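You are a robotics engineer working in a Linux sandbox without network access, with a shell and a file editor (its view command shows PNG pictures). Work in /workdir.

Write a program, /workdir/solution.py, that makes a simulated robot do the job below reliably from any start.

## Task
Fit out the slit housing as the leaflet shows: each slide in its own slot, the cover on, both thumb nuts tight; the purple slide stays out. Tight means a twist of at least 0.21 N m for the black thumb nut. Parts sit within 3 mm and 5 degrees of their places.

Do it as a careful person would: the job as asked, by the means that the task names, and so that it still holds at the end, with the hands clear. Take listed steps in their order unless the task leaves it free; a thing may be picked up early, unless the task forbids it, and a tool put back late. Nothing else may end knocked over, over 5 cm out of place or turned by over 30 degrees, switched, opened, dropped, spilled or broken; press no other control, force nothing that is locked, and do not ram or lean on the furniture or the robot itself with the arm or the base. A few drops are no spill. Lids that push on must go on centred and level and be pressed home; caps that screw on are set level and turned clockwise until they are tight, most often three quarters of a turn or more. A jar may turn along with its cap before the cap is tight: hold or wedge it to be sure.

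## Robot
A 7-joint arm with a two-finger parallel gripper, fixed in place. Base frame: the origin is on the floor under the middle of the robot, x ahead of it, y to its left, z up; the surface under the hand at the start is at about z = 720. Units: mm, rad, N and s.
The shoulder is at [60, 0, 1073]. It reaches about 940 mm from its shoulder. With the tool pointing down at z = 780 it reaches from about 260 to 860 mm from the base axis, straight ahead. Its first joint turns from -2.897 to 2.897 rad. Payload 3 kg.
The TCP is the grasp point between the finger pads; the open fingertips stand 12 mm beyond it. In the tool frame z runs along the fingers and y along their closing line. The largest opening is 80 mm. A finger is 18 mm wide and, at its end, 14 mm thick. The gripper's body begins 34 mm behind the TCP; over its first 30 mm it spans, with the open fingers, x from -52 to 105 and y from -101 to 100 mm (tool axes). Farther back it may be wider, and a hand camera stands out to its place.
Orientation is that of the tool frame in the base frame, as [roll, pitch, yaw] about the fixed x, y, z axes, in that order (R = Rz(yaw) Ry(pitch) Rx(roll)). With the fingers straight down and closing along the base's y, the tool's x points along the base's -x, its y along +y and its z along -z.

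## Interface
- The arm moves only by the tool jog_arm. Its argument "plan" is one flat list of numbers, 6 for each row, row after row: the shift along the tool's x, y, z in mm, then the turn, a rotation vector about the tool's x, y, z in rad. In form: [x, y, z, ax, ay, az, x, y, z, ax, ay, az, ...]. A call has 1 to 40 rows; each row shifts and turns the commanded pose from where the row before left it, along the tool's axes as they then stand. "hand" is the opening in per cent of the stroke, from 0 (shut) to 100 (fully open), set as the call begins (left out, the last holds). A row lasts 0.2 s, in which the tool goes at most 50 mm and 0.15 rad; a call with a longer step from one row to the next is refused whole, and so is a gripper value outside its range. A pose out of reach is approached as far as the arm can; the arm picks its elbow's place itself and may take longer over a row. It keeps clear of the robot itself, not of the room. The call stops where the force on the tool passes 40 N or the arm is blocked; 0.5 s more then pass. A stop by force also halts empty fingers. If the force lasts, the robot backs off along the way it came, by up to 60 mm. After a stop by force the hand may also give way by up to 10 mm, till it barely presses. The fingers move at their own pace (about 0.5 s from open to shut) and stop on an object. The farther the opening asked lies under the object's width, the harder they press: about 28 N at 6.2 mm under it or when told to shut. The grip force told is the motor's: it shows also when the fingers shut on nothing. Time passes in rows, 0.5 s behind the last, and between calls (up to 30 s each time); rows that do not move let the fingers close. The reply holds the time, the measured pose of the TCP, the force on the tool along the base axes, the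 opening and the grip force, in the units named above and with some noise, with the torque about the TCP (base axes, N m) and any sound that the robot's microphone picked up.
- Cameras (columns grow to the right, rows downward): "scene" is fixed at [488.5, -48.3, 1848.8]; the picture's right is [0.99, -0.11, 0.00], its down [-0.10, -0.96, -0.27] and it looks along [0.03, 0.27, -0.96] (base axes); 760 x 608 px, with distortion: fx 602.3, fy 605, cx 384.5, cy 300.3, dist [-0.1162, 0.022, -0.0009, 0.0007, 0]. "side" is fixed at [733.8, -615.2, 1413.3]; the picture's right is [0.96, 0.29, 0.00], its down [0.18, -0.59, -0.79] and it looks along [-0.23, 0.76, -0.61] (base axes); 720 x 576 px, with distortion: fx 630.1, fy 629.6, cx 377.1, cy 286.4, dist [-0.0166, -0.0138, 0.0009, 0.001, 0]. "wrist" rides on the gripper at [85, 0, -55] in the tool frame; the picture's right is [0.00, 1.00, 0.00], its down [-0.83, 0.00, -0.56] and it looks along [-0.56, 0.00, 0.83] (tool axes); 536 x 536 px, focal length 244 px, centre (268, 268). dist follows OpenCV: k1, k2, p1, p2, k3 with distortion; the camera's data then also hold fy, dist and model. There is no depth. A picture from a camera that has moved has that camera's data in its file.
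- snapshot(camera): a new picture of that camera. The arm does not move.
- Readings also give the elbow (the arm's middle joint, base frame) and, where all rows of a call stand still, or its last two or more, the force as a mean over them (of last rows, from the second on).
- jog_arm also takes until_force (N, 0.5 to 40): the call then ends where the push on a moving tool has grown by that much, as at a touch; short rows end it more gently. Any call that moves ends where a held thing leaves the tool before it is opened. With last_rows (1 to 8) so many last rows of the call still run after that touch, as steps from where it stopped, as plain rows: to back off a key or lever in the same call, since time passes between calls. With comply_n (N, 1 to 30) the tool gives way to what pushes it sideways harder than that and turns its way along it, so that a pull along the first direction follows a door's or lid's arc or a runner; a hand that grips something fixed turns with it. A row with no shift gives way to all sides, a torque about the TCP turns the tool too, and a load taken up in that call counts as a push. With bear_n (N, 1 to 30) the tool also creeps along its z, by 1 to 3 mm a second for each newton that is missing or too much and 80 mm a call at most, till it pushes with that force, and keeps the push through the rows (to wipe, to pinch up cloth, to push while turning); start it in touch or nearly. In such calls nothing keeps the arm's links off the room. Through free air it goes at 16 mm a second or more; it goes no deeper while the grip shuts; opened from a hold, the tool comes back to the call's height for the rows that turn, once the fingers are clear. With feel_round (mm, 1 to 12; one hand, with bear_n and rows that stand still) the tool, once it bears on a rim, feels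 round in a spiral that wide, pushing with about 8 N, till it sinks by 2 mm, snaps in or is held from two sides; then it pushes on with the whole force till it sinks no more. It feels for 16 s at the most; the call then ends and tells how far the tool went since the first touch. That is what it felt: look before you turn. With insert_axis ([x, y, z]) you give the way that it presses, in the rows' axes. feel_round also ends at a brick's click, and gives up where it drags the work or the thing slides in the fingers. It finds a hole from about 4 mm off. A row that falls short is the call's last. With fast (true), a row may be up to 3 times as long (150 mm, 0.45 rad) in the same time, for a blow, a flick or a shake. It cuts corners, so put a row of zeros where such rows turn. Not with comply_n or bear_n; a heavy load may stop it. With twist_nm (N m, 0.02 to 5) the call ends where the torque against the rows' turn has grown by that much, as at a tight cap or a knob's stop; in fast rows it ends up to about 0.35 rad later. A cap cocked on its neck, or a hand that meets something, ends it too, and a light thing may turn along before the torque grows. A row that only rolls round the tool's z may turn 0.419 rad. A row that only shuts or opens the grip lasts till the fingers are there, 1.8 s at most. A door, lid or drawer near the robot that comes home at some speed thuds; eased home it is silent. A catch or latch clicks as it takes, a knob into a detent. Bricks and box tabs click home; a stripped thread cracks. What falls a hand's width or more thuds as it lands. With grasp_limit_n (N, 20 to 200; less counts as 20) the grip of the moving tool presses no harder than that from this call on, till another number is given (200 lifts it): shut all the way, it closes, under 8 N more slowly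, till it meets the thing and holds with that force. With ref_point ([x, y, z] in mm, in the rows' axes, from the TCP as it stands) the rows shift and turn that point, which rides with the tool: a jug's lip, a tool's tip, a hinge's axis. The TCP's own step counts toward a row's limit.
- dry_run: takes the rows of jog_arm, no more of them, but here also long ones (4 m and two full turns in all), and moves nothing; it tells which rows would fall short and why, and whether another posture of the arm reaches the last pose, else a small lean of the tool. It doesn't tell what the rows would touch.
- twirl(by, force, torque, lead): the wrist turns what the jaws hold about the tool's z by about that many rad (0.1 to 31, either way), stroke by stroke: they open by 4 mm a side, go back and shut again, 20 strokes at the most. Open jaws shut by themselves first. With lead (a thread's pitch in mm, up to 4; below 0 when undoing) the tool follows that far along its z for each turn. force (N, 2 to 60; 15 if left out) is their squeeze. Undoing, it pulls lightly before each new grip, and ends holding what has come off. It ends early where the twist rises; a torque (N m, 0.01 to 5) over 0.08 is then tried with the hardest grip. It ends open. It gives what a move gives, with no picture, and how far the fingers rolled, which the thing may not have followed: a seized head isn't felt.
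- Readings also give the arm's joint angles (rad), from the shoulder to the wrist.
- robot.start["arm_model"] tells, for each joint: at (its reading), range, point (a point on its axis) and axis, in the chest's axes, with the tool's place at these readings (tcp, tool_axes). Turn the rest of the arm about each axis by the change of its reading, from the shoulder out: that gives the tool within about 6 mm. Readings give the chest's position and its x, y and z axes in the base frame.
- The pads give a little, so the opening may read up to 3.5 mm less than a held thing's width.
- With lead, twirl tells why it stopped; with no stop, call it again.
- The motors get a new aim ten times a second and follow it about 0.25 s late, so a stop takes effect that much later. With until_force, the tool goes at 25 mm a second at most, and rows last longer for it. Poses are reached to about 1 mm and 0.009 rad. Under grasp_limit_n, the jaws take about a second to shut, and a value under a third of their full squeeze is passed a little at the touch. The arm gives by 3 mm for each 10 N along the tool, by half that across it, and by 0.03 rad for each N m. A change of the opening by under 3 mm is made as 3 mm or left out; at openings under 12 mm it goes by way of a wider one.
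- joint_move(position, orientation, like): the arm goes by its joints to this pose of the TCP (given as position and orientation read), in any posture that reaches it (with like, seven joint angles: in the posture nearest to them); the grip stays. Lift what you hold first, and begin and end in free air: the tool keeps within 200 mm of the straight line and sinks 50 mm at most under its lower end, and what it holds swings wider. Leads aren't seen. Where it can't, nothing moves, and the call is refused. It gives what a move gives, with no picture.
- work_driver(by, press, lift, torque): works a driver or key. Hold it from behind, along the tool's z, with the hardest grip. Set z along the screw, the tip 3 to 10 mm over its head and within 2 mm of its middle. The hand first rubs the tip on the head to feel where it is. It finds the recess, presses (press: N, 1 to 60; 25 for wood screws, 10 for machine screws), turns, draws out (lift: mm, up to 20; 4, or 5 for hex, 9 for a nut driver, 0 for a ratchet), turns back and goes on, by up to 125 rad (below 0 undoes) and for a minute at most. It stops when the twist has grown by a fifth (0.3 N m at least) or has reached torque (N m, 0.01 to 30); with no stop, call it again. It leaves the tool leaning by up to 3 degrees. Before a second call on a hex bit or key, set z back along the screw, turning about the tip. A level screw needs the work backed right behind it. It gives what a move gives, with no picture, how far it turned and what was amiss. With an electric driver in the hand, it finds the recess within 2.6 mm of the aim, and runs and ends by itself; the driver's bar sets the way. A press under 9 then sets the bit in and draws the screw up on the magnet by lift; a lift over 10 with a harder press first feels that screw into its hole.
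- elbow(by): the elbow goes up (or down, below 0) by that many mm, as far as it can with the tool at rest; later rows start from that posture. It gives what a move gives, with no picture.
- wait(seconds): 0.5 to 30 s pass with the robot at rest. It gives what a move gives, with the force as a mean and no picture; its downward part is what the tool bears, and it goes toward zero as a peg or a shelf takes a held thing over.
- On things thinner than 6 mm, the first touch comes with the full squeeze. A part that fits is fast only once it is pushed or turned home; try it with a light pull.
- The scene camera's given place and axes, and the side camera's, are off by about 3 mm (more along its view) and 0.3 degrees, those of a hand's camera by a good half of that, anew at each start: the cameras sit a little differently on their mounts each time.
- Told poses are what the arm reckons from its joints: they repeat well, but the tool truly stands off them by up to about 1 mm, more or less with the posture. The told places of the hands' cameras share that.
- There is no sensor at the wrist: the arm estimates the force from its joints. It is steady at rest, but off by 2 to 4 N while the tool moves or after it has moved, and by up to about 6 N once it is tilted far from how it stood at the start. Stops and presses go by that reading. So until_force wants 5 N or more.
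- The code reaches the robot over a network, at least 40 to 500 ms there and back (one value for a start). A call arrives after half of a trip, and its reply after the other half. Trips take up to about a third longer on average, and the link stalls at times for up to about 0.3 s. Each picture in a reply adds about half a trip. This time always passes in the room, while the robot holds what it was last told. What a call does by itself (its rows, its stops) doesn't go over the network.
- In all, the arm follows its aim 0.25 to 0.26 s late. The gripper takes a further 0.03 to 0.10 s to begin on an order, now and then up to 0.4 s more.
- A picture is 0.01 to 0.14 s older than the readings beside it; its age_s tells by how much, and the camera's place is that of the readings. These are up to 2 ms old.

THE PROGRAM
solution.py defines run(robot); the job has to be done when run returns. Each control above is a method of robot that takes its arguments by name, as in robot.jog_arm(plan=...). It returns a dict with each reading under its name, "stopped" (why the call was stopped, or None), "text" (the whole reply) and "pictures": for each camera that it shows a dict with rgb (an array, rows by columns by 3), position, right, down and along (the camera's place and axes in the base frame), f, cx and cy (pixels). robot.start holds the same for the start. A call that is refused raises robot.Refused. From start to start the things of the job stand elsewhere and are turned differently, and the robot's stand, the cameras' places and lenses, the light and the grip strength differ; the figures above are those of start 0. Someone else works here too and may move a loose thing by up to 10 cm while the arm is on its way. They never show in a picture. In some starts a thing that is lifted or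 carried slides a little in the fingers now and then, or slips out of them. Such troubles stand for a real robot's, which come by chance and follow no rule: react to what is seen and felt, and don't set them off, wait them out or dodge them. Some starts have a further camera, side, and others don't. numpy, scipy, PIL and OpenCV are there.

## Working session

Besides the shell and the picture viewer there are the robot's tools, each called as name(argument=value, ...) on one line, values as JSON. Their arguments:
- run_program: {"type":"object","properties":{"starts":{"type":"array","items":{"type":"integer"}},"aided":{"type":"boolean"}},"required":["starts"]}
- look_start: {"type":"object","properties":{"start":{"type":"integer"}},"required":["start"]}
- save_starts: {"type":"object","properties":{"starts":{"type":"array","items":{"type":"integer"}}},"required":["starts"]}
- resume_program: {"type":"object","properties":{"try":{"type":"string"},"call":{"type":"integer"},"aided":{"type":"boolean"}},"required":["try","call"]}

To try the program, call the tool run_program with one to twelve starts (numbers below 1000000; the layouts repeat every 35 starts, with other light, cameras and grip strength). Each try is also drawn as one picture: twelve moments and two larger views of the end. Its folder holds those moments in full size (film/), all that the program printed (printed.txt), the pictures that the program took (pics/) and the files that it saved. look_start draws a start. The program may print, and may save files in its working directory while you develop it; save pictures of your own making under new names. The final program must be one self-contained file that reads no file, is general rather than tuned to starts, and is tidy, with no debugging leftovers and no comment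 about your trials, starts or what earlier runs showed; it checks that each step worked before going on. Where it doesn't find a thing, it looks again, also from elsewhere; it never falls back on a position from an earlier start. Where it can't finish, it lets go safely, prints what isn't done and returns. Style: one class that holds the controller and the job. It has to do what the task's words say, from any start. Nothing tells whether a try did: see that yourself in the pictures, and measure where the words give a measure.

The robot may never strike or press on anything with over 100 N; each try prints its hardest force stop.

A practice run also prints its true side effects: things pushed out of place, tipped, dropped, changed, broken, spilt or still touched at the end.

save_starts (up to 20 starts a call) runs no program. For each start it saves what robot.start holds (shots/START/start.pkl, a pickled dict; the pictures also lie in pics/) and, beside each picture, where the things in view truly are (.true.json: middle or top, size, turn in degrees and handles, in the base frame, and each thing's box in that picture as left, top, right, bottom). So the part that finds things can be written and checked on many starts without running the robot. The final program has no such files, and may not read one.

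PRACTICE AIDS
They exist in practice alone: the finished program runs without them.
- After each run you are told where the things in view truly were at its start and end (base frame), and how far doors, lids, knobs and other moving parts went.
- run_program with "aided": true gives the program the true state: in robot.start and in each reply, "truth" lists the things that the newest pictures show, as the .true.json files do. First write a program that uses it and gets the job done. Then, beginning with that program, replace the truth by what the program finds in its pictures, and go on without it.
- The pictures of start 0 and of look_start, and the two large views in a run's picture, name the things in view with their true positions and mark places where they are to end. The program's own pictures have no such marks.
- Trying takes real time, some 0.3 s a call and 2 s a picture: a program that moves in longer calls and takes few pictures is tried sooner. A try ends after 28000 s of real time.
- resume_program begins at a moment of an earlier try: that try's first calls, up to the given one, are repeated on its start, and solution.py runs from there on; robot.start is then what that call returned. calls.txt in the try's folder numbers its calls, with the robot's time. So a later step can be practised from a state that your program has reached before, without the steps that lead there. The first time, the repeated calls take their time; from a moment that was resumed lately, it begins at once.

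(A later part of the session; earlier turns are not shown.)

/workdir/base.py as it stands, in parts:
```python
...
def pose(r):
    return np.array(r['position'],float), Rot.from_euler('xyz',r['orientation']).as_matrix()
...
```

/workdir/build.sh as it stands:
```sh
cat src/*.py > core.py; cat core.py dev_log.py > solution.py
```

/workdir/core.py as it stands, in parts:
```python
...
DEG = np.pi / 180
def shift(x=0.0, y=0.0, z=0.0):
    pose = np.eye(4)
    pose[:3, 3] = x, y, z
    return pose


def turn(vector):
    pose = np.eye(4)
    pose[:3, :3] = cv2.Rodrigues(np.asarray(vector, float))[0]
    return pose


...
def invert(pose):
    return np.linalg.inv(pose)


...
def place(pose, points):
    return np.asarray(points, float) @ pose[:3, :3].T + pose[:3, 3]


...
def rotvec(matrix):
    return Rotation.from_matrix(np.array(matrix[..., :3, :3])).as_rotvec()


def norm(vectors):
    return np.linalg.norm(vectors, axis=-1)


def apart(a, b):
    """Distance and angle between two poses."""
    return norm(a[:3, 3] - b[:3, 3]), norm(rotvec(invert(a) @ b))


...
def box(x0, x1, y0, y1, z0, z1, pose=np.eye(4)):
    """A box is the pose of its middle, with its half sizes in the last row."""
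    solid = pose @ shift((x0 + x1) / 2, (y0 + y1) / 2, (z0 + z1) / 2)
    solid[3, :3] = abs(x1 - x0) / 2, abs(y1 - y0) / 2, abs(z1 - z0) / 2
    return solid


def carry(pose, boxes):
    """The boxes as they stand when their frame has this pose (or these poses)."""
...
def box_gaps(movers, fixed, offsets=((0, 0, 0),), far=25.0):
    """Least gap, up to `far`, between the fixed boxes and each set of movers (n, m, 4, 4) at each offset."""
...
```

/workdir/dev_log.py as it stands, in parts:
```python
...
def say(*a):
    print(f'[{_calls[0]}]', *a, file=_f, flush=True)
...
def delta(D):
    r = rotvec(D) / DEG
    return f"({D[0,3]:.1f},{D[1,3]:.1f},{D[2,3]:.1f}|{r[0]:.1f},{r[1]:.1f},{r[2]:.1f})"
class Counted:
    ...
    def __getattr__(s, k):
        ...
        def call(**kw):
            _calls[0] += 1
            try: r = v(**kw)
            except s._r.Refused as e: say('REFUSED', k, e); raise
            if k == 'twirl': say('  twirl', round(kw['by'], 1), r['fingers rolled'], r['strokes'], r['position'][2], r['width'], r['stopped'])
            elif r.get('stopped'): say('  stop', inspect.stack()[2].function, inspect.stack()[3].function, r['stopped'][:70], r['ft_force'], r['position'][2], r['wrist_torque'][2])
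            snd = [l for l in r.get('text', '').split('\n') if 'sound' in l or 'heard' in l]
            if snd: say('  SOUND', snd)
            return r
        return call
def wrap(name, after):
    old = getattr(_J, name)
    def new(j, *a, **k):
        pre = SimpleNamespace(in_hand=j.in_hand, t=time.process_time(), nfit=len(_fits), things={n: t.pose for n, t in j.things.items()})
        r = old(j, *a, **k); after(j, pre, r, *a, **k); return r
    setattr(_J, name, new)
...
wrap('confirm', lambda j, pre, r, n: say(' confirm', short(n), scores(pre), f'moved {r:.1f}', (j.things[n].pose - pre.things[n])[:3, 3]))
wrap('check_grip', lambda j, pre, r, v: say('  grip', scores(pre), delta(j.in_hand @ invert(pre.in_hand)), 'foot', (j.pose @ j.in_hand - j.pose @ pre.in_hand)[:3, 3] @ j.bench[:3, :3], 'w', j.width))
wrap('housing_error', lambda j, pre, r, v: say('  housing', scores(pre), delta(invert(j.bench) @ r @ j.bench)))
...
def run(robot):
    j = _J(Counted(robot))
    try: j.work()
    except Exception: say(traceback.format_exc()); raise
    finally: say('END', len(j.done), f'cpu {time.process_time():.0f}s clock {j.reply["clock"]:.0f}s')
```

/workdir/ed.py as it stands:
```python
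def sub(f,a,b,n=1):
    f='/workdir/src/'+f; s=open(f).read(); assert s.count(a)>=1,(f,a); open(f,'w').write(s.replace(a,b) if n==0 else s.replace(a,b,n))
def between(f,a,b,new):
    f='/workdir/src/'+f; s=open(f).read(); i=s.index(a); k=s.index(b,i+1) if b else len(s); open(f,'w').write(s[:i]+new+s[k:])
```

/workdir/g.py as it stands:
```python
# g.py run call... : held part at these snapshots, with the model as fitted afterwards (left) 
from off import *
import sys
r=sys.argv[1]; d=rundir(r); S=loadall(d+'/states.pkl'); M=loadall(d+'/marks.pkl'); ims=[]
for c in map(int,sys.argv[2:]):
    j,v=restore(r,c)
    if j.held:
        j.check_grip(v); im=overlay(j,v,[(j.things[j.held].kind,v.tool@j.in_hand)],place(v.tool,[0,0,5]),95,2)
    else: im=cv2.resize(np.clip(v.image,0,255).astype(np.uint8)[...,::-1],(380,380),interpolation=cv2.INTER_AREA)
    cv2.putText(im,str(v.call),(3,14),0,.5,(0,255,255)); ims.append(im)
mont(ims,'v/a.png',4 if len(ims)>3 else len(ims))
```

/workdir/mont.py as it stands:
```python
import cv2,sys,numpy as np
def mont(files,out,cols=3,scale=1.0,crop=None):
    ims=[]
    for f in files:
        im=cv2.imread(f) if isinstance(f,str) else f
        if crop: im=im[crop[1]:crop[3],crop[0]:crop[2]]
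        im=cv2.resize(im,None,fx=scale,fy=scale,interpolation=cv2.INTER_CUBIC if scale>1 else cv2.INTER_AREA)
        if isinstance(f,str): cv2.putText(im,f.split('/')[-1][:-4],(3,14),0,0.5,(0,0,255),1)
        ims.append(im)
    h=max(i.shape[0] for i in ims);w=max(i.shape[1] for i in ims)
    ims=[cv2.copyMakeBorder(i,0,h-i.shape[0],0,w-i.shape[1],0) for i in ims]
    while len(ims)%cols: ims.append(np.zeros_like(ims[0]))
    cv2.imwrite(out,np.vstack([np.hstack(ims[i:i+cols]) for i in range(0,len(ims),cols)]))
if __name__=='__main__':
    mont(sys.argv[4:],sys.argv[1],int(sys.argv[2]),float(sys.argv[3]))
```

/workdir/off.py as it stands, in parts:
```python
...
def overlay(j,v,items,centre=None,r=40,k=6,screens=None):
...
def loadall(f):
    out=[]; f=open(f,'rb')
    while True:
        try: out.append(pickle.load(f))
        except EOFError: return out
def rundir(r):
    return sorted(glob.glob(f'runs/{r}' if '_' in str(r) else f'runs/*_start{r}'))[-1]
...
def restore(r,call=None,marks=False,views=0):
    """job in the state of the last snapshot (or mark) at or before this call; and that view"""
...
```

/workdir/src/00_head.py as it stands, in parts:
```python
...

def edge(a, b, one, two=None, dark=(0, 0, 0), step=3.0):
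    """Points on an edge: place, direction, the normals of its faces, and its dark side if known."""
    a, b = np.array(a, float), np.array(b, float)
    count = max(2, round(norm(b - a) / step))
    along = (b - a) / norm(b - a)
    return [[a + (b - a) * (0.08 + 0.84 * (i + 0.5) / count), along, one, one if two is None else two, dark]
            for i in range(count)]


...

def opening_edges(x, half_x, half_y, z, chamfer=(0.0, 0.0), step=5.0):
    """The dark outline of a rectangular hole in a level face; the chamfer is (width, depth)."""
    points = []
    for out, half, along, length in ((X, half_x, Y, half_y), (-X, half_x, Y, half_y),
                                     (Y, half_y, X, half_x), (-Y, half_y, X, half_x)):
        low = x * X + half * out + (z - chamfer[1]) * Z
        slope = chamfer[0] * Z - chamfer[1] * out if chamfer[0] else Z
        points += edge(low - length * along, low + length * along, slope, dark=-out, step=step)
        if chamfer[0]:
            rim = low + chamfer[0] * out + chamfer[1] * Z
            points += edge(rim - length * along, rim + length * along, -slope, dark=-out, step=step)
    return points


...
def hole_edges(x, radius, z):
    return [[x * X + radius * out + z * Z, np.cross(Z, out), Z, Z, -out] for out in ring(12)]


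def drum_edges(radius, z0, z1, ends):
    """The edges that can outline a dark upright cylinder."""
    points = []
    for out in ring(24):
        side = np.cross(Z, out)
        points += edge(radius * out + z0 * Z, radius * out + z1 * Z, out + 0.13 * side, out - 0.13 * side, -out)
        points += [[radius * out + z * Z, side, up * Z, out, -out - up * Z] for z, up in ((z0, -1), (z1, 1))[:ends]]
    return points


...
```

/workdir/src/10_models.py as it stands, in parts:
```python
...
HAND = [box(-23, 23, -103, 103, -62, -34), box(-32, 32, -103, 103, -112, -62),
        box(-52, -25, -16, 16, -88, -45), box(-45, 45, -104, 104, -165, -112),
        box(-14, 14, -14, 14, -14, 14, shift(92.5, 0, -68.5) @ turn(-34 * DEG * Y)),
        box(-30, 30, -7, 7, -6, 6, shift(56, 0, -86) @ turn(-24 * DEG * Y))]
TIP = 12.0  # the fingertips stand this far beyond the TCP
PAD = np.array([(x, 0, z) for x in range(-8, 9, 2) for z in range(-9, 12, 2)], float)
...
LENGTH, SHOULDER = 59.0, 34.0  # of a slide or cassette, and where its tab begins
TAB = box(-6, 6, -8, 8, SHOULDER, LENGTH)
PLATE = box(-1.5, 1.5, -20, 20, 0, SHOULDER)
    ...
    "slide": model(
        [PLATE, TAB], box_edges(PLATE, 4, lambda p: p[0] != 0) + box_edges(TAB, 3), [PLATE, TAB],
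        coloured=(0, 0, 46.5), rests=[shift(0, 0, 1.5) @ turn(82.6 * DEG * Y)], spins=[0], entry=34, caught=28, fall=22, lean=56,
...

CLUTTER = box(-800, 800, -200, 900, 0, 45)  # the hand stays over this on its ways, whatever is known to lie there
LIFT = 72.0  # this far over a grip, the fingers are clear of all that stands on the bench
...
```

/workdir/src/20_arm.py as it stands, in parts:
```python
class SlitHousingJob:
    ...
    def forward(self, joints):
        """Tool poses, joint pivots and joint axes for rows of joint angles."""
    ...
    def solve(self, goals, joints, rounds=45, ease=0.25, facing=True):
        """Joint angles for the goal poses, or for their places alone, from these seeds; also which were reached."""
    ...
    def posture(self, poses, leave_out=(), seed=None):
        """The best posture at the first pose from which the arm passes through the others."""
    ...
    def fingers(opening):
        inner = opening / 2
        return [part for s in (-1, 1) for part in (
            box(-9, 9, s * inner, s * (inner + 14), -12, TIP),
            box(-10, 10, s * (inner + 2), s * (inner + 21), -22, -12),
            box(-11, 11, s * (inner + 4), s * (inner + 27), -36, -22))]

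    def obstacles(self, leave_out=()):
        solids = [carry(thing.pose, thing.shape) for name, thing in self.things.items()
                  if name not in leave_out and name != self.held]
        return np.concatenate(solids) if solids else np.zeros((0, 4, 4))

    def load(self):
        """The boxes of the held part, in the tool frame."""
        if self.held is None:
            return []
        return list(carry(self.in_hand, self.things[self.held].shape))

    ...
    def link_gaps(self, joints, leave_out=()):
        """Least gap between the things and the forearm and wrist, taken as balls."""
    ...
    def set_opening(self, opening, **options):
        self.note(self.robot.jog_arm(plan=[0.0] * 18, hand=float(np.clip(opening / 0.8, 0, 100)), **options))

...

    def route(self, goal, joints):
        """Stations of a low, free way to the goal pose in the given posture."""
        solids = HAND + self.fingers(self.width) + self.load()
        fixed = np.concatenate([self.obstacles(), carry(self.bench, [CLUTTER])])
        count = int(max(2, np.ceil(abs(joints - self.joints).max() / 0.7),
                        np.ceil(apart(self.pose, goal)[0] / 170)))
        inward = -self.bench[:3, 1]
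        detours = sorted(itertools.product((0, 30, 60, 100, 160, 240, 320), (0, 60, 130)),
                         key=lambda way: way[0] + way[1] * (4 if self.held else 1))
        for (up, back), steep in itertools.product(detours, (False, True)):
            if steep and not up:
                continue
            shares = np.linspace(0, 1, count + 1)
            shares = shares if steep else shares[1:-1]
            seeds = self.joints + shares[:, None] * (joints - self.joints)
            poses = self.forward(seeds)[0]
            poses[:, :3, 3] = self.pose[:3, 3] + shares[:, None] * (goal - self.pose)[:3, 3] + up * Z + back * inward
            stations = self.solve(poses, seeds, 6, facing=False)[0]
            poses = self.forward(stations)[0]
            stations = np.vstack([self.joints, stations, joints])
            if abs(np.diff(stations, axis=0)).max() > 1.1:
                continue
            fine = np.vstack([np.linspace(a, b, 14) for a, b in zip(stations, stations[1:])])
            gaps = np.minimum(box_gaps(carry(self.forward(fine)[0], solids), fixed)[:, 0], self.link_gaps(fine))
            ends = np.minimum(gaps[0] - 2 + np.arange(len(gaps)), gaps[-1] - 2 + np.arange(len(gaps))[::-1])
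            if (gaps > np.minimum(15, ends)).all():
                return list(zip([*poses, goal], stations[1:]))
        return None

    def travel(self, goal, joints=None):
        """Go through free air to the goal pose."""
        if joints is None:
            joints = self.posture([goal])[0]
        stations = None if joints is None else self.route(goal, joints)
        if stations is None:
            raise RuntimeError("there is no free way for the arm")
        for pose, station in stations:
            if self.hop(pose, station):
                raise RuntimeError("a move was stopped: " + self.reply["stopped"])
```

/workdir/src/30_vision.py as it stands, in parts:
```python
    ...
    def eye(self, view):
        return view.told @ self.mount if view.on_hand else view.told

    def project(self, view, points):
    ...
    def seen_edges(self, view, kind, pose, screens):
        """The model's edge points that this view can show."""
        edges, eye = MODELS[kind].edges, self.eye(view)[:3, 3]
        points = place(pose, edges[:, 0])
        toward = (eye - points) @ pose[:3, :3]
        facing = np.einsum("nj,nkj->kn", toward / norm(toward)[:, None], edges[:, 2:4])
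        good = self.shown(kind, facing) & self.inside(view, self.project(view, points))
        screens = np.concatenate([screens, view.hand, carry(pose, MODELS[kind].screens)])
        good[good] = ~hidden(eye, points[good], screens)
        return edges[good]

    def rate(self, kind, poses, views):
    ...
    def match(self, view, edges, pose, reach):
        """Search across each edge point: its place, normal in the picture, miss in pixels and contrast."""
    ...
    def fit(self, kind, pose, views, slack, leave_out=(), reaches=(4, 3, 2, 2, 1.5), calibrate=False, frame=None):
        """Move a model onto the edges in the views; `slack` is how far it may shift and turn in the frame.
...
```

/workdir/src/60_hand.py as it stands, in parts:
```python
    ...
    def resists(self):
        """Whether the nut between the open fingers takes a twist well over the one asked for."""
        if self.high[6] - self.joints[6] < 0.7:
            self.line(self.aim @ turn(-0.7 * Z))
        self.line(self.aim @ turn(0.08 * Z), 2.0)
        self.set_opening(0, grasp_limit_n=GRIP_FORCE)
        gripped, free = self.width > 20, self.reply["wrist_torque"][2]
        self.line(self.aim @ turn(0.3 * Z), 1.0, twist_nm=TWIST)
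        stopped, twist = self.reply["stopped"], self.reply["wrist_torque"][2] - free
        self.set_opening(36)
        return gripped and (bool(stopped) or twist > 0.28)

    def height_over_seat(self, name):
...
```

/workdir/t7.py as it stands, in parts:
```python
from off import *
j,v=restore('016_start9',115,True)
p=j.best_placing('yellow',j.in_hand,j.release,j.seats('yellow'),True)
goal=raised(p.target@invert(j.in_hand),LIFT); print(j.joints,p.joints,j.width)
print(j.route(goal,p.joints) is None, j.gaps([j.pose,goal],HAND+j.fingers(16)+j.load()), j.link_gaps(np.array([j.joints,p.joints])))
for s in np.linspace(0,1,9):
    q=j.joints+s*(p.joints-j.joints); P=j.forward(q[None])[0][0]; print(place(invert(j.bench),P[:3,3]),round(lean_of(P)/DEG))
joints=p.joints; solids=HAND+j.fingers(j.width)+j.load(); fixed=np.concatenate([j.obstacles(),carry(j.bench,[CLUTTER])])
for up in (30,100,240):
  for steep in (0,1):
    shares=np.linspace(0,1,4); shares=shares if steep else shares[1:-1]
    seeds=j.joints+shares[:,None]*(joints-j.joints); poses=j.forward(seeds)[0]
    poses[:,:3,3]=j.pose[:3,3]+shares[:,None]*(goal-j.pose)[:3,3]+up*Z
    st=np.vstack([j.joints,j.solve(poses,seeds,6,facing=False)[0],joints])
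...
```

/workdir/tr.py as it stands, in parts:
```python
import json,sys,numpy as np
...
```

```bash
cd /workdir && python3 - <<'E'
from ed import *
f='20_arm.py'
between(f,"    def route(","    def travel",'''    def detours(self, goal, joints):
        """Rows of postures that may lead to the goal: first the straight and low ones, at last some at random."""
        count = int(max(2, np.ceil(abs(joints - self.joints).max() / 0.55), np.ceil(apart(self.pose, goal)[0] / 170)))
        shares = np.linspace(0, 1, count + 1)[:, None]
        direct = self.joints + shares * (joints - self.joints)
        ways = sorted(itertools.product((0, 25, 50, 90, 150, 240), (0, 60, 130)),
                      key=lambda way: way[0] + way[1] * (4 if self.held else 1))
        for up, back in ways:
            poses = self.forward(direct)[0]
            poses[:, :3, 3] = self.pose[:3, 3] + shares * (goal - self.pose)[:3, 3] + up * Z - back * self.bench[:3, 1]
            stations = self.solve(poses, direct, 6, facing=False)[0]
            yield stations[1:-1]
            if up:
                yield stations
        random = np.random.default_rng(len(self.failed_grips))
        for size in np.linspace(0.1, 0.8, 80):
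            swerve = size * (random.normal(0, 0.6, 7) - (0, 0.6, 0, 0.4, 0, 0, 0))
            yield np.clip(direct + (0.3 + 0.7 * np.sin(np.pi * shares)) * swerve, self.low + 0.05, self.high - 0.05)

    def route(self, goal, joints):
        """Stations of a free way to the goal pose in the given posture."""
        solids = HAND + self.fingers(self.width) + self.load()
        fixed = np.concatenate([self.obstacles(), carry(self.bench, [CLUTTER]), [ROBOT]])
        for stations in self.detours(goal, joints):
            way = np.vstack([self.joints, stations, joints])
            if abs(np.diff(way, axis=0)).max() > 1.1:
                continue
            fine = np.vstack([np.linspace(a, b, 12) for a, b in zip(way, way[1:])])
            gaps = np.minimum(box_gaps(carry(self.forward(fine)[0], solids), fixed)[:, 0], self.link_gaps(fine))
            ends = np.minimum(gaps[0] - 2 + np.arange(len(gaps)), gaps[-1] - 2 + np.arange(len(gaps))[::-1])
            if (gaps > np.minimum(15, ends)).all():
                return list(zip([*self.forward(stations)[0], goal], way[1:]))
        return None

''')
sub('10_models.py',"CLUTTER = box(-800, 800, -200, 900, 0, 45)","CLUTTER = box(-900, 900, -900, 900, 0, 45)")
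sub('10_models.py',"TIP = 12.0","ROBOT = box(-90, 140, -85, 85, 0, 1150)  # its foot and shoulder\nTIP = 12.0")
sub('60_hand.py',"""        self.set_opening(36)
""","""        self.set_opening(36)
        say('  torques', free, twist + free, self.reply["wrist_torque"][2], stopped)
""")
s=open('dev_log.py').read()
s=s.replace("            snd = [l","            truthful(r)\n            snd = [l")
s=s.replace("def wrap(","""_job = []; _true = {}
def true_pose(j, r, name, guess):
    c = [t for t in r.get('truth') or [] if name.split()[-1] in t['name'] and 'rest' not in t['name']]
    if not c: return None
    t = min(c, key=lambda t: norm(guess[:3, 3] - t['centre']))
    P = [shift(*t['centre']) @ turn((t['yaw'] + a) * DEG * Z) @ turn(t['tilt'] * DEG * Y) @ turn(b * Z) @ shift(0, 0, -t['size'][2] / 2) for a in (0, 180) for b in (0, np.pi)]
    return min(P, key=lambda p: apart(p, guess)[1])
def truthful(r):
    j = _job[0] if _job else None
    if j and 'truth' in r: _true['r'] = r
    if not j or not j.held or 'position' not in r: _true.pop('h', None) if j and not j.held else None; return
    T = shift(*r['position']); T[:3, :3] = Rotation.from_euler('xyz', r['orientation']).as_matrix()
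    P = true_pose(j, r, j.held, T @ j.in_hand)
    if P is None or j.things[j.held].kind == 'nut': return
    h = invert(T) @ P; last = _true.get('h', j.in_hand); D = h @ invert(last)
    if 'h' not in _true or norm(D[:3, 3]) > 1.8 or norm(rotvec(D)) > 2 * DEG: say('   TRUE move', inspect.stack()[4].function, delta(D)); _true['h'] = h
def foot_error(j):
    P = true_pose(j, _true.get('r', {}), j.held, j.pose @ j.in_hand)
    return '' if P is None else 'ERR ' + delta(invert(P) @ j.pose @ j.in_hand)
def wrap(""",1)
s=s.replace("""'foot', (j.pose @ j.in_hand - j.pose @ pre.in_hand)[:3, 3] @ j.bench[:3, :3], 'w', j.width))""","foot_error(j)))")
s=s.replace("    j = _J(Counted(robot))\n","    j = _J(Counted(robot)); _job.append(j)\n")
s=s.replace("r['stopped'][:70], r['ft_force']","r['stopped'].replace('stopped in row', 'r').replace('the force on the tool changed by as much as was asked', 'touch').split(';')[0][:60]")
open('dev_log.py','w').write(s)
E
sh build.sh; export OMP_NUM_THREADS=1 OPENBLAS_NUM_THREADS=1; python3 t7.py | sed -n 2p
```

```text
False [25. 25.] [100. 100.]
```

run_program(starts=[0], aided=true)

```text
start 0: the program ran to its end; ended at 544 s after 373 calls; force stops 0; side effects: none; picture: runs/017_start0/film.png
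truly, at the start (base frame, mm): yellow attenuator slide middle [285.0, 546.0, 725.0], turned 3.0 degrees; green nickel filter slide middle [340.0, 248.0, 728.0], turned 48.0 degrees; red divergence slit slide middle [404.0, 175.0, 725.0], turned -108.0 degrees; blue beam mask slide middle [307.0, 277.0, 725.0], turned -100.0 degrees; white scatter slit slide middle [464.0, 559.0, 725.0], turned -84.0 degrees; brass foil cassette middle [412.0, 402.0, 749.0], turned -86.0 degrees; brass foil cassette middle [475.0, 462.0, 749.0], turned -25.0 degrees; slotted cover middle [831.0, 4.0, 737.0], turned 19.0 degrees; black thumb nut middle [597.0, 17.0, 733.0], turned 156.0 degrees; black thumb nut middle [465.0, 119.0, 733.0], turned 67.0 degrees; purple pinhole slide middle [286.0, 414.0, 759.0], turned -45.0 degrees; slide block middle [297.0, 403.0, 736.0], turned -45.0 degrees
truly, at the end (base frame, mm): yellow attenuator slide middle [478.0, 221.0, 766.0], turned 135.0 degrees; green nickel filter slide middle [369.0, 510.0, 725.0], turned 45.0 degrees; red divergence slit slide middle [404.0, 175.0, 725.0], turned -108.0 degrees; blue beam mask slide middle [307.0, 277.0, 725.0], turned -100.0 degrees; white scatter slit slide middle [464.0, 559.0, 725.0], turned -84.0 degrees; brass foil cassette middle [570.0, 130.0, 766.0], turned -45.0 degrees; brass foil cassette middle [461.0, 240.0, 792.0], turned 135.0 degrees; slotted cover middle [831.0, 4.0, 737.0], turned 19.0 degrees; black thumb nut middle [597.0, 17.0, 733.0], turned 156.0 degrees; black thumb nut middle [465.0, 119.0, 733.0], turned 67.0 degrees; leaflet middle [671.0, 303.0, 853.0], turned -45.0 degrees; purple pinhole slide middle [286.0, 414.0, 759.0], turned -45.0 degrees; slide block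 middle [297.0, 403.0, 736.0], turned -45.0 degrees
Setback: the green has shifted too far in the fingers.
Setback: the green has shifted too far in the fingers.
Setback: the green has shifted too far in the fingers.
Setback: the green has shifted too far in the fingers.
Setback: the green has shifted too far in the fingers.
Not done: green, red, blue, white, cover, first nut, second nut.
```

```bash
cd /workdir; tail -n +16 runs/017_start0/dev.txt | grep -v housing | cut -c1-130 | head -64
```

```text
[34] shut in [] 1s
[34] PICK fcas (-226.3,165.4,49.8) w16 o30 lean20 cost0.6
[43]  confirm fcas 0.71/0.71 moved 0.8 [ 0.6  0.  -0. ]
[51]    TRUE move pick (0.2,-0.1,-0.8|0.1,0.0,0.2)
[52]   grip 0.68/0.73 (-0.2,-0.1,-0.2|0.0,-0.1,-0.0) ERR (-0.6,0.0,-0.4|0.0,0.1,0.2)
[52] INSERT fcas lean20 cam-0.3 h1 cost0.1
[53]    TRUE move insert (-0.8,1.7,0.3|2.5,2.5,-0.8)
[54]    TRUE move insert (0.9,-2.6,-0.4|-6.8,-1.8,2.4)
[57]    TRUE move insert (0.2,1.7,0.3|6.3,-0.6,-2.2)
[58]    TRUE move insert (-1.0,1.6,0.5|4.3,0.9,-1.8)
[60]    TRUE move insert (0.2,-1.3,-0.0|-1.9,0.8,1.2)
[61]    TRUE move insert (0.3,-2.8,0.3|-7.1,0.3,2.7)
[62]    TRUE move insert (0.7,1.3,-0.4|2.8,-2.1,-1.4)
[63]   grip 0.61/0.74 (-10.7,0.1,4.7|-0.0,17.8,0.0) ERR (3.0,-0.4,-0.7|-0.1,-17.8,0.1)
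[65]    TRUE move trim (-11.5,0.8,4.9|-0.2,35.8,0.0)
[66]   stop feel insert r 11: touch 810.6 -0.13
[67]   grip 0.60/0.66 (0.1,0.0,0.2|0.0,0.0,-0.0) ERR (-15.2,0.4,3.6|0.1,17.9,-0.0)
[67]   caught False (1.5,-0.2,28.1|0.1,-0.1,-0.1) F [0.6, -1.4, -2.2]
[69]   grip 0.65/0.71 (0.1,-0.1,0.0|0.0,0.0,0.0) ERR (-15.3,-0.0,3.0|0.1,17.9,-0.1)
[72]    TRUE move trim (12.2,0.1,2.9|0.5,-35.6,0.0)
[73]    TRUE move trim (-11.1,-0.8,4.2|-0.5,35.5,-0.0)
[75]   stop feel insert r 10: touch 812.0 -0.17
[76]   grip 0.64/0.68 (-0.2,0.1,-0.2|-0.0,-0.1,0.0) ERR (-14.9,-0.5,3.1|0.1,17.9,0.3)
[76]   caught False (0.5,0.2,29.7|0.1,-0.1,0.2) F [1.2, -1.7, -0.8]
[78]   grip 0.68/0.69 (0.0,-0.1,0.0|0.0,0.0,0.0) ERR (-14.8,-0.4,3.5|0.1,17.9,0.4)
[79]    TRUE move insert (11.9,0.3,3.3|0.3,-35.8,-0.0)
[83]    TRUE move trim (-11.9,-0.6,4.4|-0.3,34.5,0.2)
[84]   stop feel insert r 13: touch 809.3 0.06
[85]   grip 0.62/0.66 (0.0,-0.0,0.0|0.0,0.0,-0.0) ERR (-14.4,-0.3,2.9|0.1,16.7,0.0)
[85]   caught True (1.9,0.5,26.9|0.1,-0.3,-0.1) F [0.6, -1.6, 0.8]
[99]  SITS fcas 0.86/0.86 -1.8
[99] PICK scas (-222.4,80.5,49.0) w12 o26 lean0 cost0.1
[104]  confirm scas 0.74/0.75 moved 1.1 [ 1.  -0.2 -0. ]
[112]    TRUE move pick (1.1,0.1,0.1|-0.3,-0.0,0.1)
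[113]   grip 0.69/0.84 (-0.4,-0.3,1.8|0.0,-0.2,-0.0) ERR (0.7,1.6,-1.6|0.2,-0.4,0.1)
[113] INSERT scas lean0 cam+0.0 h0 cost0.0
[117]   grip 0.80/0.81 (0.0,-0.1,0.1|0.0,0.0,-0.0) ERR (0.5,1.5,-1.9|-0.0,-0.0,-0.1)
[123]   stop feel insert r 23: touch 798.4 0.03
[124]   grip 0.73/0.74 (-0.0,0.1,-0.0|-0.0,-0.0,0.0) ERR (-0.1,1.7,-1.1|0.2,0.1,0.0)
[124]   caught True (0.4,0.3,13.2|0.2,0.1,-0.0) F [0.6, 3.0, -1.6]
[133]  SITS scas 0.80/0.80 -0.5
[133] PICK yell (-402.5,105.0,17.5) w16 o30 lean28 cost0.6
[139]  confirm yell 0.69/0.69 moved 1.9 [-1.6  0.6 -0. ]
[147]    TRUE move pick (1.2,0.3,-0.9|0.5,-0.4,0.8)
[148]   grip 0.48/0.69 (-1.2,-0.4,-0.0|0.0,-0.3,-0.0) ERR (-0.6,-0.2,-2.5|-1.0,-0.1,0.1)
[148] INSERT yell lean55 cam+0.8 h7 cost0.3
[149]    TRUE move insert (-6.9,17.1,8.0|44.8,-9.1,52.6)
[150]    TRUE move insert (1.3,2.4,1.1|9.7,-4.2,-6.8)
[151]    TRUE move insert (0.6,-2.9,0.9|-2.3,-2.7,-11.8)
[152]    TRUE move insert (-1.6,-3.9,-0.2|-9.4,1.6,-11.8)
[153]    TRUE move insert (-1.7,-5.8,0.4|-14.1,5.7,-11.9)
[154]    TRUE move insert (-8.1,-8.2,-0.3|-18.2,20.4,-18.4)
[155]   grip 0.72/0.78 (0.0,0.0,0.0|0.0,-0.0,0.0) ERR (-0.9,0.1,-2.6|-0.3,1.0,-0.1)
[162]   grip 0.71/0.78 (-0.1,0.0,-0.1|-0.0,0.0,0.0) ERR (-0.7,0.8,-2.8|-0.1,0.1,0.1)
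[162]   caught True (-0.2,-0.3,5.7|-0.1,0.1,0.0) F [-0.6, -1.6, 0.9]
[171]  SITS yell 0.79/0.79 -0.6
[171]  layover gree (-330.0,95.2,1.5) 3s
[171] PICK gree (-165.9,-60.7,24.4) w16 o30 lean3 cost0.9
[175]  confirm gree 0.68/0.68 moved 1.3 [ 1.   0.5 -0. ]
[180]    TRUE move pick (0.5,0.2,-1.5|0.7,-0.4,0.5)
[181]   grip 0.70/0.80 (-0.3,-0.3,0.1|0.0,1.5,-0.0) ERR (0.6,-0.6,0.1|-0.4,0.9,0.8)
[182]    TRUE move lay_down (-0.0,2.0,1.2|1.0,0.8,-5.2)
[183]    TRUE move lay_down (0.7,-3.0,-0.9|-1.7,-0.5,9.0)
[184]   grip 0.72/0.76 (0.1,0.1,0.2|-0.0,0.0,0.0) ERR (-0.7,-3.1,0.6|-4.2,1.6,0.7)
```

```bash
cd /workdir && export OMP_NUM_THREADS=1 OPENBLAS_NUM_THREADS=1; python3 g.py 017_start0 52 63 67 85 96 99 130 171;  tail -n +80 runs/017_start0/dev.txt | grep -v "housing\|TRUE" | cut -c1-130 | sed -n 8,26p
```

```text
[204] INSERT gree lean55 cam+0.8 h19 cost0.5
[212]   grip 0.34/0.66 (-1.0,-0.2,1.5|0.0,-1.0,-0.0) ERR (-1.4,0.1,-0.8|-0.1,-1.9,-0.1)
[212] SETBACK the green has shifted too far in the fingers
[212]  layover gree (-330.0,95.2,1.5) 1s
[220]   grip 0.62/0.69 (-0.0,-0.0,-0.1|0.0,0.0,-0.0) ERR (-4.3,-0.4,-1.1|-0.8,4.7,0.1)
[224]  laid down {'gree': ('(-330.0,95.2,1.5)', np.True_)}
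[224] PICK gree (-330.0,141.3,17.5) w16 o30 lean28 cost0.6
[227]  confirm gree 0.69/0.69 moved 1.2 [-0. -1.  0.]
[236]   grip 0.62/0.71 (-6.6,-0.1,6.2|0.0,8.4,0.0) ERR (8.9,-0.2,-8.3|0.3,-8.8,-0.4)
[236] INSERT gree lean46 cam+0.7 h0 cost0.2
[244]   grip 0.62/0.75 (0.7,0.0,-0.8|0.0,-1.4,-0.0) ERR (7.9,1.2,-6.8|-0.0,-7.4,0.2)
[247]   stop feel insert r 11: touch 818.0 0.03
[248]   grip 0.49/0.71 (6.7,-0.0,-5.4|0.0,-23.5,0.0) ERR (-16.4,-0.0,-0.9|-0.1,16.6,0.1)
[248]   caught False (-22.9,-0.1,36.0|-0.1,23.5,0.0) F [-0.4, -1.7, 2.9]
[250]   grip 0.51/0.67 (0.9,-0.1,-0.8|0.0,1.5,-0.0) ERR (-14.5,0.3,-0.6|-0.1,15.0,0.1)
[250] SETBACK the green has shifted too far in the fingers
[250]  layover gree (-330.0,95.2,1.5) 2s
[258]   grip 0.69/0.73 (0.0,-0.1,-0.0|0.0,0.0,-0.0) ERR (-18.6,0.4,0.6|-0.1,18.7,-0.0)
[260]   stop feel lay_down r 12: touch 737.0 0.04
```

View /workdir/v/a.png

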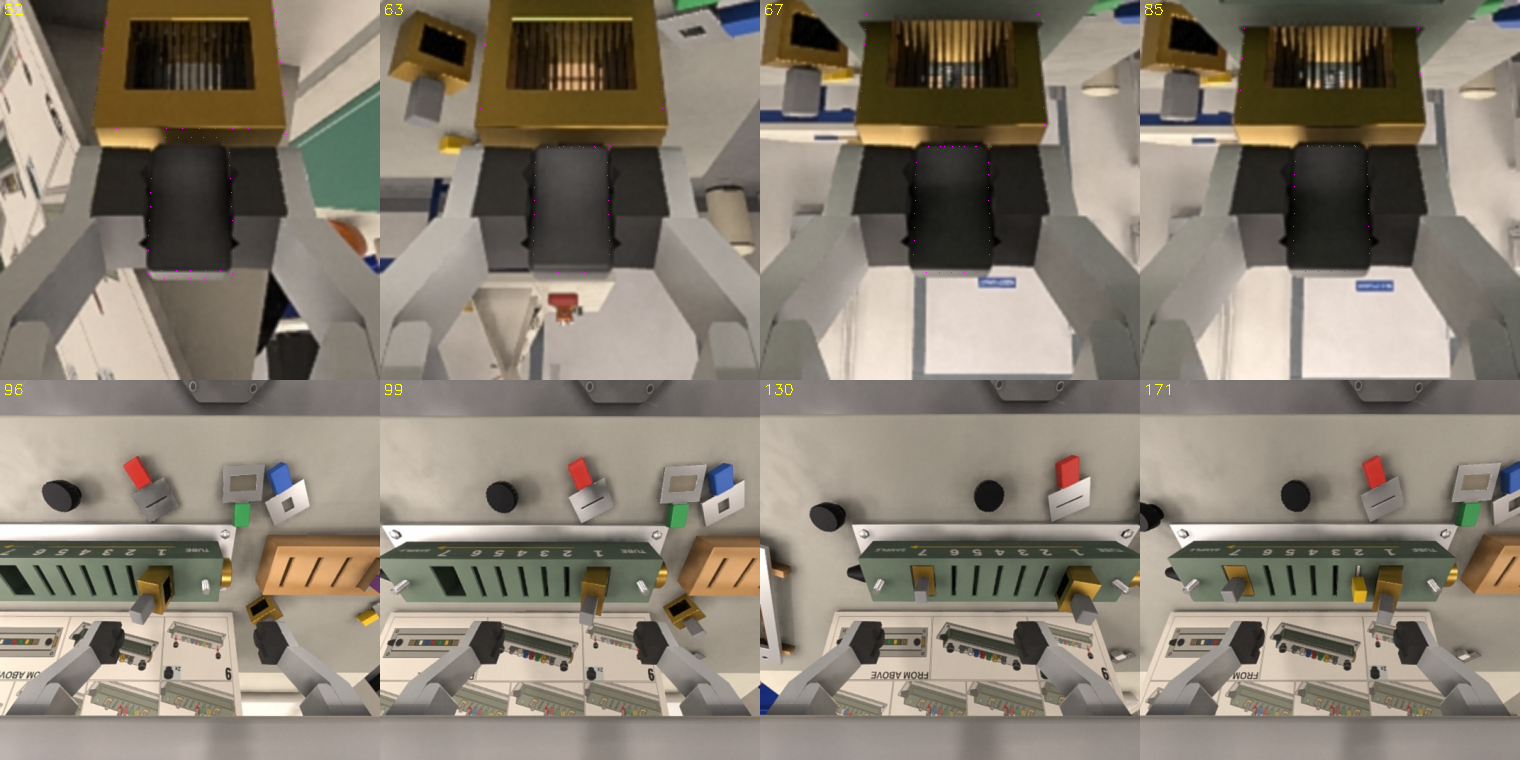

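```bash
cd /workdir && export OMP_NUM_THREADS=1 OPENBLAS_NUM_THREADS=1; cat > t8.py <<'E'
from off import *
ims=[]
for r,c in (('016_start0',208),('016_start0',175),('016_start0',388),('017_start0',113)):
    j,v=restore(r,c); k=j.things[j.held].kind; P=v.tool@j.as_taken
    ims.append(overlay(j,v,[(k,P)],place(P,[0,0,44]),58,5))
mont(ims,'v/a.png',2)
E
python3 t8.py
```

```text
(no output)
```

View /workdir/v/a.png

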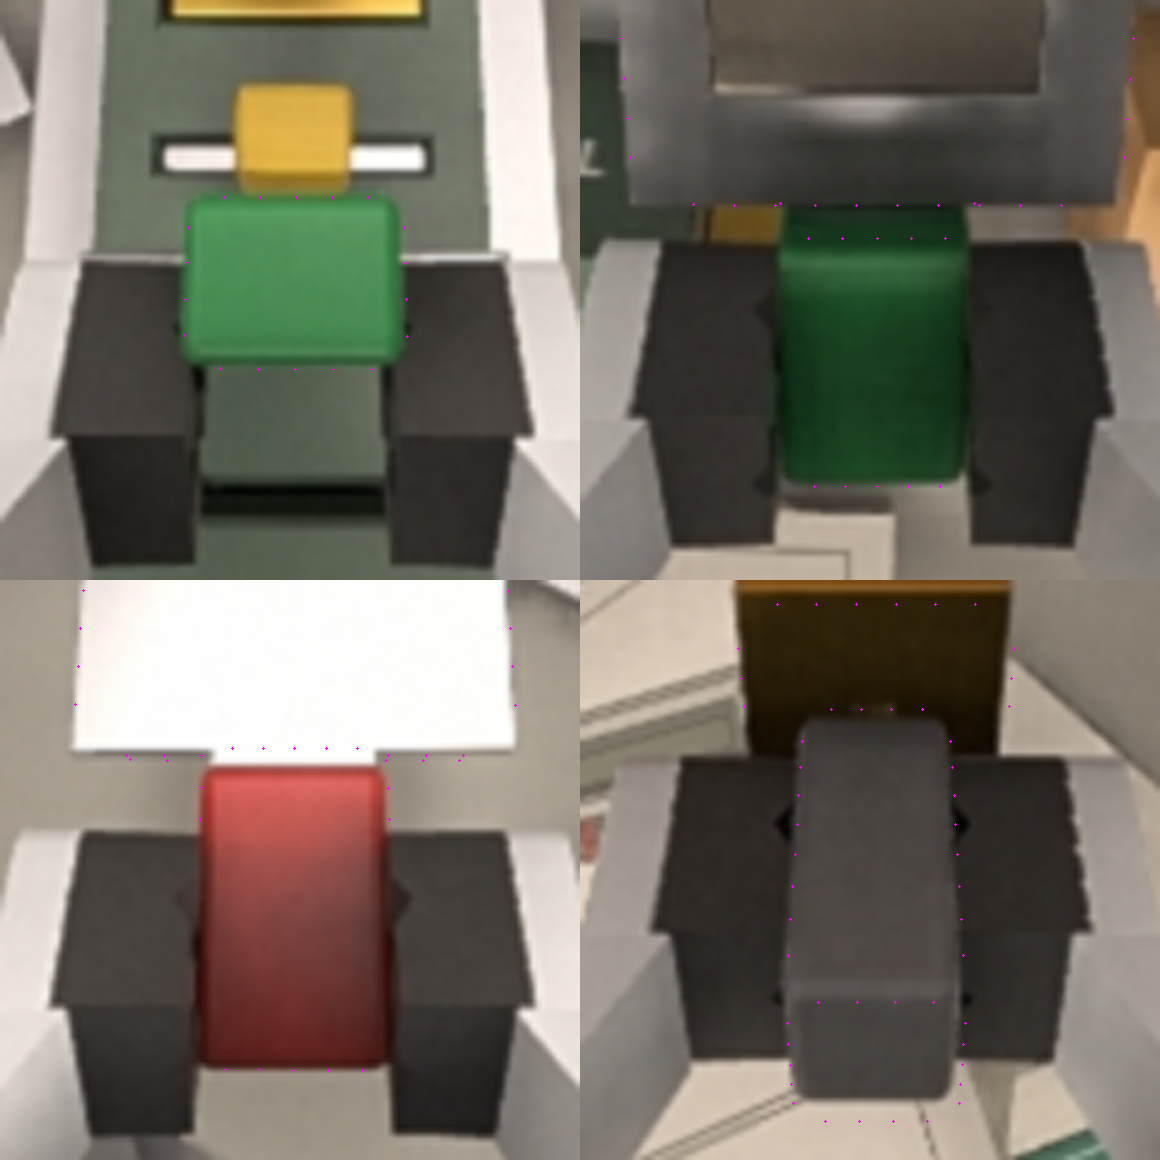

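```bash
cd /workdir && export OMP_NUM_THREADS=1 OPENBLAS_NUM_THREADS=1; python3 - <<'E'
from ed import *
f='00_head.py'
between(f,"def edge(a, b","def opening_edges",'''def edge(a, b, one, two=None, dark=(0, 0, 0), step=3.0, radius=0.0):
    """Points on an edge: place, direction, the normals of its faces, its dark side if known, and its rounding."""
    a, b = np.array(a, float), np.array(b, float)
    count = max(2, round(norm(b - a) / step))
    along = (b - a) / norm(b - a)
    ends = max(0.08, radius / norm(b - a))
    return [[a + (b - a) * (ends + (1 - 2 * ends) * (i + 0.5) / count), along, one, one if two is None else two, dark,
             [radius] * 3] for i in range(count)]


def box_edges(solid, step=3.0, keep=lambda point: True, radius=0.0):
    axes, half, points = solid[:3, :3].T, solid[3, :3], []
    for i, s, t in itertools.product(range(3), (-1, 1), (-1, 1)):
        j, k = (i + 1) % 3, (i + 2) % 3
        middle = solid[:3, 3] + s * half[j] * axes[j] + t * half[k] * axes[k]
        if keep(middle):
            points += edge(middle - half[i] * axes[i], middle + half[i] * axes[i], s * axes[j], t * axes[k],
                           step=step, radius=radius)
    return points


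''')
sub(f,"np.cross(Z, out), Z, Z, -out] for","np.cross(Z, out), Z, Z, -out, 0 * Z] for")
sub(f,"side, up * Z, out, -out - up * Z] for","side, up * Z, out, -out - up * Z, 0 * Z]\n                   for")
f='30_vision.py'
sub(f,"""        return edges[good]
""","""        one, two = np.where(facing.min(0) < 0, abs(facing), 1)[..., None]
        outward = two * edges[:, 2] + one * edges[:, 3]  # where a rounded edge shows
        edges = edges.copy()
        edges[:, 0] += edges[:, 5] * (outward / norm(outward)[:, None] - edges[:, 2] - edges[:, 3])
        return edges[good]
""")
f='10_models.py'
sub(f,"TAB = box(-6, 6, -8, 8, SHOULDER, LENGTH)","TAB = box(-6, 6, -8, 8, SHOULDER + 1, LENGTH)")
sub(f,"box_edges(TAB, 3)","box_edges(TAB, 3, radius=1.3)",0)
E
sh build.sh; cat > t9.py <<'E'
from off import *
import collections
acc=collections.defaultdict(list)
for r in ('015_start9','016_start0','017_start0','016_start9'):
    d=rundir(r); S=loadall(d+'/states.pkl')
    for s in S:
        st=s['state']; n=st['held']
        if not n or st['things'][n].kind not in('slide','cassette') or not s['tag'].startswith(('pick','lay')): continue
        j,v=restore(r,s['call']); k=j.things[n].kind; P=v.tool@j.in_hand
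        if r!='015_start9' and not s['tag'].startswith('pick'): continue
        P,sc=j.fit(k,P,[v],(1,1,1,.003,.01,.003),frame=v.tool)
        if sc<.6: continue
        e=j.seen_edges(v,k,P,j.obstacles(['bench'])); pts,nor,miss,con=j.match(v,e,P,4)
        out=j.project(v,pts+(e[:,2]+e[:,3])@P[:3,:3].T*0.1)-j.project(v,pts); sg=np.sign((out*nor).sum(1))
        dep=place(invert(j.eye(v)),pts)[:,2]; t=(j.eye(v)[:3,3]-pts)@P[:3,:3]; sil=((t*e[:,2]).sum(1)*(t*e[:,3]).sum(1))<0
        for a,m,c,sl in zip(e,miss*sg*dep/244,con,sil):
            ax='xyz'[np.argmax(abs(a[1]))]; z='' if ax=='z' else int(round(a[0,2]/2)*2)
            if c>.4: acc[k,'tab' if a[5,0] else 'body',ax,z,'sil' if sl else 'in'].append(m)
for k in sorted(acc,key=str): a=np.array(acc[k]); print(k,len(a),'%.2f %.2f'%(np.median(a),a.std()))
E
python3 t9.py
```

```text
('cassette', 'body', 'x', 0, 'sil') 36 0.02 0.04
('cassette', 'body', 'x', 34, 'in') 36 0.04 0.12
('cassette', 'body', 'x', 34, 'sil') 4 -0.31 0.09
('cassette', 'body', 'y', 0, 'sil') 10 -0.04 0.01
('cassette', 'body', 'y', 34, 'in') 10 -0.13 0.11
('cassette', 'body', 'y', 34, 'sil') 54 -0.30 0.18
('cassette', 'body', 'z', '', 'sil') 112 -0.15 0.11
('cassette', 'tab', 'x', 36, 'sil') 24 -0.05 0.14
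('cassette', 'tab', 'x', 58, 'in') 24 0.44 0.61
('cassette', 'tab', 'x', 58, 'sil') 35 0.03 0.27
('cassette', 'tab', 'y', 36, 'sil') 5 0.01 0.03
('cassette', 'tab', 'y', 58, 'in') 10 0.74 0.16
('cassette', 'tab', 'y', 58, 'sil') 55 0.12 0.20
('cassette', 'tab', 'z', '', 'sil') 80 -0.06 0.41
('slide', 'body', 'y', 0, 'in') 30 0.02 0.28
('slide', 'body', 'y', 0, 'sil') 56 -0.11 0.32
('slide', 'body', 'y', 34, 'in') 10 -0.65 0.69
('slide', 'body', 'y', 34, 'sil') 39 -0.09 0.42
('slide', 'body', 'z', '', 'sil') 79 0.01 0.15
('slide', 'tab', 'x', 36, 'sil') 11 -0.27 0.21
('slide', 'tab', 'x', 58, 'sil') 110 0.20 0.17
('slide', 'tab', 'y', 36, 'in') 20 0.06 0.33
('slide', 'tab', 'y', 36, 'sil') 15 -0.18 0.43
('slide', 'tab', 'y', 58, 'in') 10 0.04 0.10
('slide', 'tab', 'y', 58, 'sil') 155 -0.07 0.16
('slide', 'tab', 'z', '', 'sil') 46 -0.13 0.32
```

```bash
cd /workdir && export OMP_NUM_THREADS=1 OPENBLAS_NUM_THREADS=1; sed -i 's/radius=1.3/radius=1.15/' src/10_models.py; sh build.sh; cat > t10.py <<'E'
from off import *
import sys
for r in sys.argv[1:]:
    d=rundir(r); S=loadall(d+'/states.pkl'); cnt=0
    for s in S:
        st=s['state']; n=st['held']
        if not n or st['things'][n].kind not in('slide','cassette'): continue
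        j,v=restore(r,s['call']); k=j.things[n].kind
        if s['tag'].startswith('pick'):
            T0=j.as_taken; cnt=0; c=place(invert(T0),[0,0,0]); c=place(T0,[0,0,np.clip(c[2],40,54)]); c[2]=min(c[2],6)
            eye=place(invert(T0),[85,0,-55])-[0,0,46]; print('\n',n[:8],'view%.0f'%(np.arccos(eye[2]/norm(eye))/DEG),end=': ')
        cnt+=1
        if cnt>3: continue
        F=v.tool@shift(*c); P0=v.tool@T0; o=[]
        for sl in ((.2,.15,.2,.002,.003,.002),(.25,.15,.25,.002,.05,.002),(2,.15,2,.002,.05,.002)):
            P,sc=j.fit(k,P0,[v],sl,frame=F,reaches=(4,3,2,2,1.5)); D=invert(P0)@P; o.append('%.0f:%+.1f'%(sc*100,D[0,3]))
        print(s['call'],' '.join(o),end=' | ')
E
python3 t10.py 016_start0 017_start0
```

```text
 first ca view4: 74 69:-0.4 71:-1.0 70:-0.7 | 80 74:-0.6 74:-1.4 80:-1.0 | 87 50:+0.2 55:-0.1 59:+0.8 | 
 second c view56: 109 81:-0.0 81:-0.0 82:-0.0 | 112 81:-0.1 82:-0.1 82:-0.1 | 119 69:-0.1 70:-0.1 73:-0.1 | 
 yellow view4: 143 68:-0.2 71:+1.5 71:-0.4 | 149 62:-0.2 69:+2.5 70:-0.4 | 156 36:-0.2 49:+2.5 51:-0.3 | 
 green view128: 175 73:-0.0 73:+0.5 73:+0.3 | 178 73:+0.1 74:+0.7 73:+0.3 | 
 green view4: 200 50:-0.1 71:+3.4 73:-0.6 | 208 67:-0.2 70:+1.7 70:-0.4 | 212 68:-0.2 69:+1.2 70:-1.0 | 
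 green view4: 348 64:-0.2 68:+1.9 69:-0.5 | 356 62:-0.1 62:+0.4 64:-0.4 | 363 53:-0.2 65:+2.7 69:-0.4 | 
 red view88: 388 68:+0.1 69:+0.4 70:+0.3 | 394 75:-0.0 75:-0.0 76:-0.1 | 401 62:+0.0 63:+1.0 64:+0.6 | 
 blue view4: 427 22:+0.0 23:+0.2 38:-0.8 | 432 20:+0.0 24:+1.7 44:-1.1 | 
 blue view4: 464 60:-0.2 64:+1.9 66:-0.5 | 472 54:-0.2 65:+2.7 64:-0.6 | 479 65:-0.2 70:+2.1 72:-0.3 | 
 blue view3: 521 59:-0.2 66:+2.2 68:-0.6 | 
 blue view143: 551 71:-0.4 72:-0.8 76:+0.8 | 554 76:-0.3 76:-0.5 78:-0.2 | 
 blue view4: 573 68:-0.1 68:+1.2 68:-0.4 | 581 68:-0.0 68:+0.2 70:-0.5 | 588 63:-0.2 70:+2.1 71:-0.1 | 
 white view32: 612 51:-0.0 57:+0.2 61:+0.5 | 617 59:-0.1 59:-0.2 61:-0.2 | 
 white view100: 636 56:+0.0 56:+0.1 58:+0.0 | 643 64:+0.0 71:+0.8 74:+1.1 | 650 66:+0.0 67:+0.5 71:-0.0 | 
 first ca view76: 52 72:-0.2 75:-0.9 75:-0.7 | 63 65:-0.2 74:-1.8 74:-1.8 | 67 72:-0.0 74:-1.4 74:-1.4 | 
 second c view56: 113 75:+0.2 75:+0.2 78:+0.2 | 117 76:+0.3 77:+0.2 79:+0.2 | 124 69:+0.2 73:+0.2 77:+0.2 | 
 yellow view3: 148 56:-0.2 62:+2.3 63:-0.5 | 155 58:-0.1 71:+2.4 72:-0.5 | 162 50:-0.1 72:+3.2 74:-0.5 | 
 green view130: 181 76:-0.0 77:-0.5 77:+0.3 | 184 78:+0.1 77:+0.0 78:+0.1 | 
 green view3: 204 68:+0.2 69:-1.4 71:+0.1 | 212 37:+0.1 67:-3.5 62:+0.5 | 220 66:+0.1 66:-0.5 66:+0.1 | 
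 green view4: 236 64:-0.1 67:+1.1 70:-0.4 | 244 56:-0.2 62:+2.0 72:-0.7 | 248 61:-0.1 62:+0.7 63:-0.5 | 
 green view3: 274 67:-0.1 66:+0.9 69:-0.3 | 282 55:-0.2 58:+2.0 61:-0.3 | 289 65:-0.3 71:+2.3 72:-0.4 | 
 green view4: 315 66:-0.2 67:+1.3 67:-0.4 | 323 57:-0.0 59:-0.6 62:-0.3 | 331 59:+0.0 59:-0.4 68:-0.5 | 
 green view4: 347 68:-0.1 69:+0.5 69:-0.3 | 355 62:-0.0 62:+0.2 66:-0.3 | 363 60:-0.2 67:+2.1 68:-0.7 | 
```

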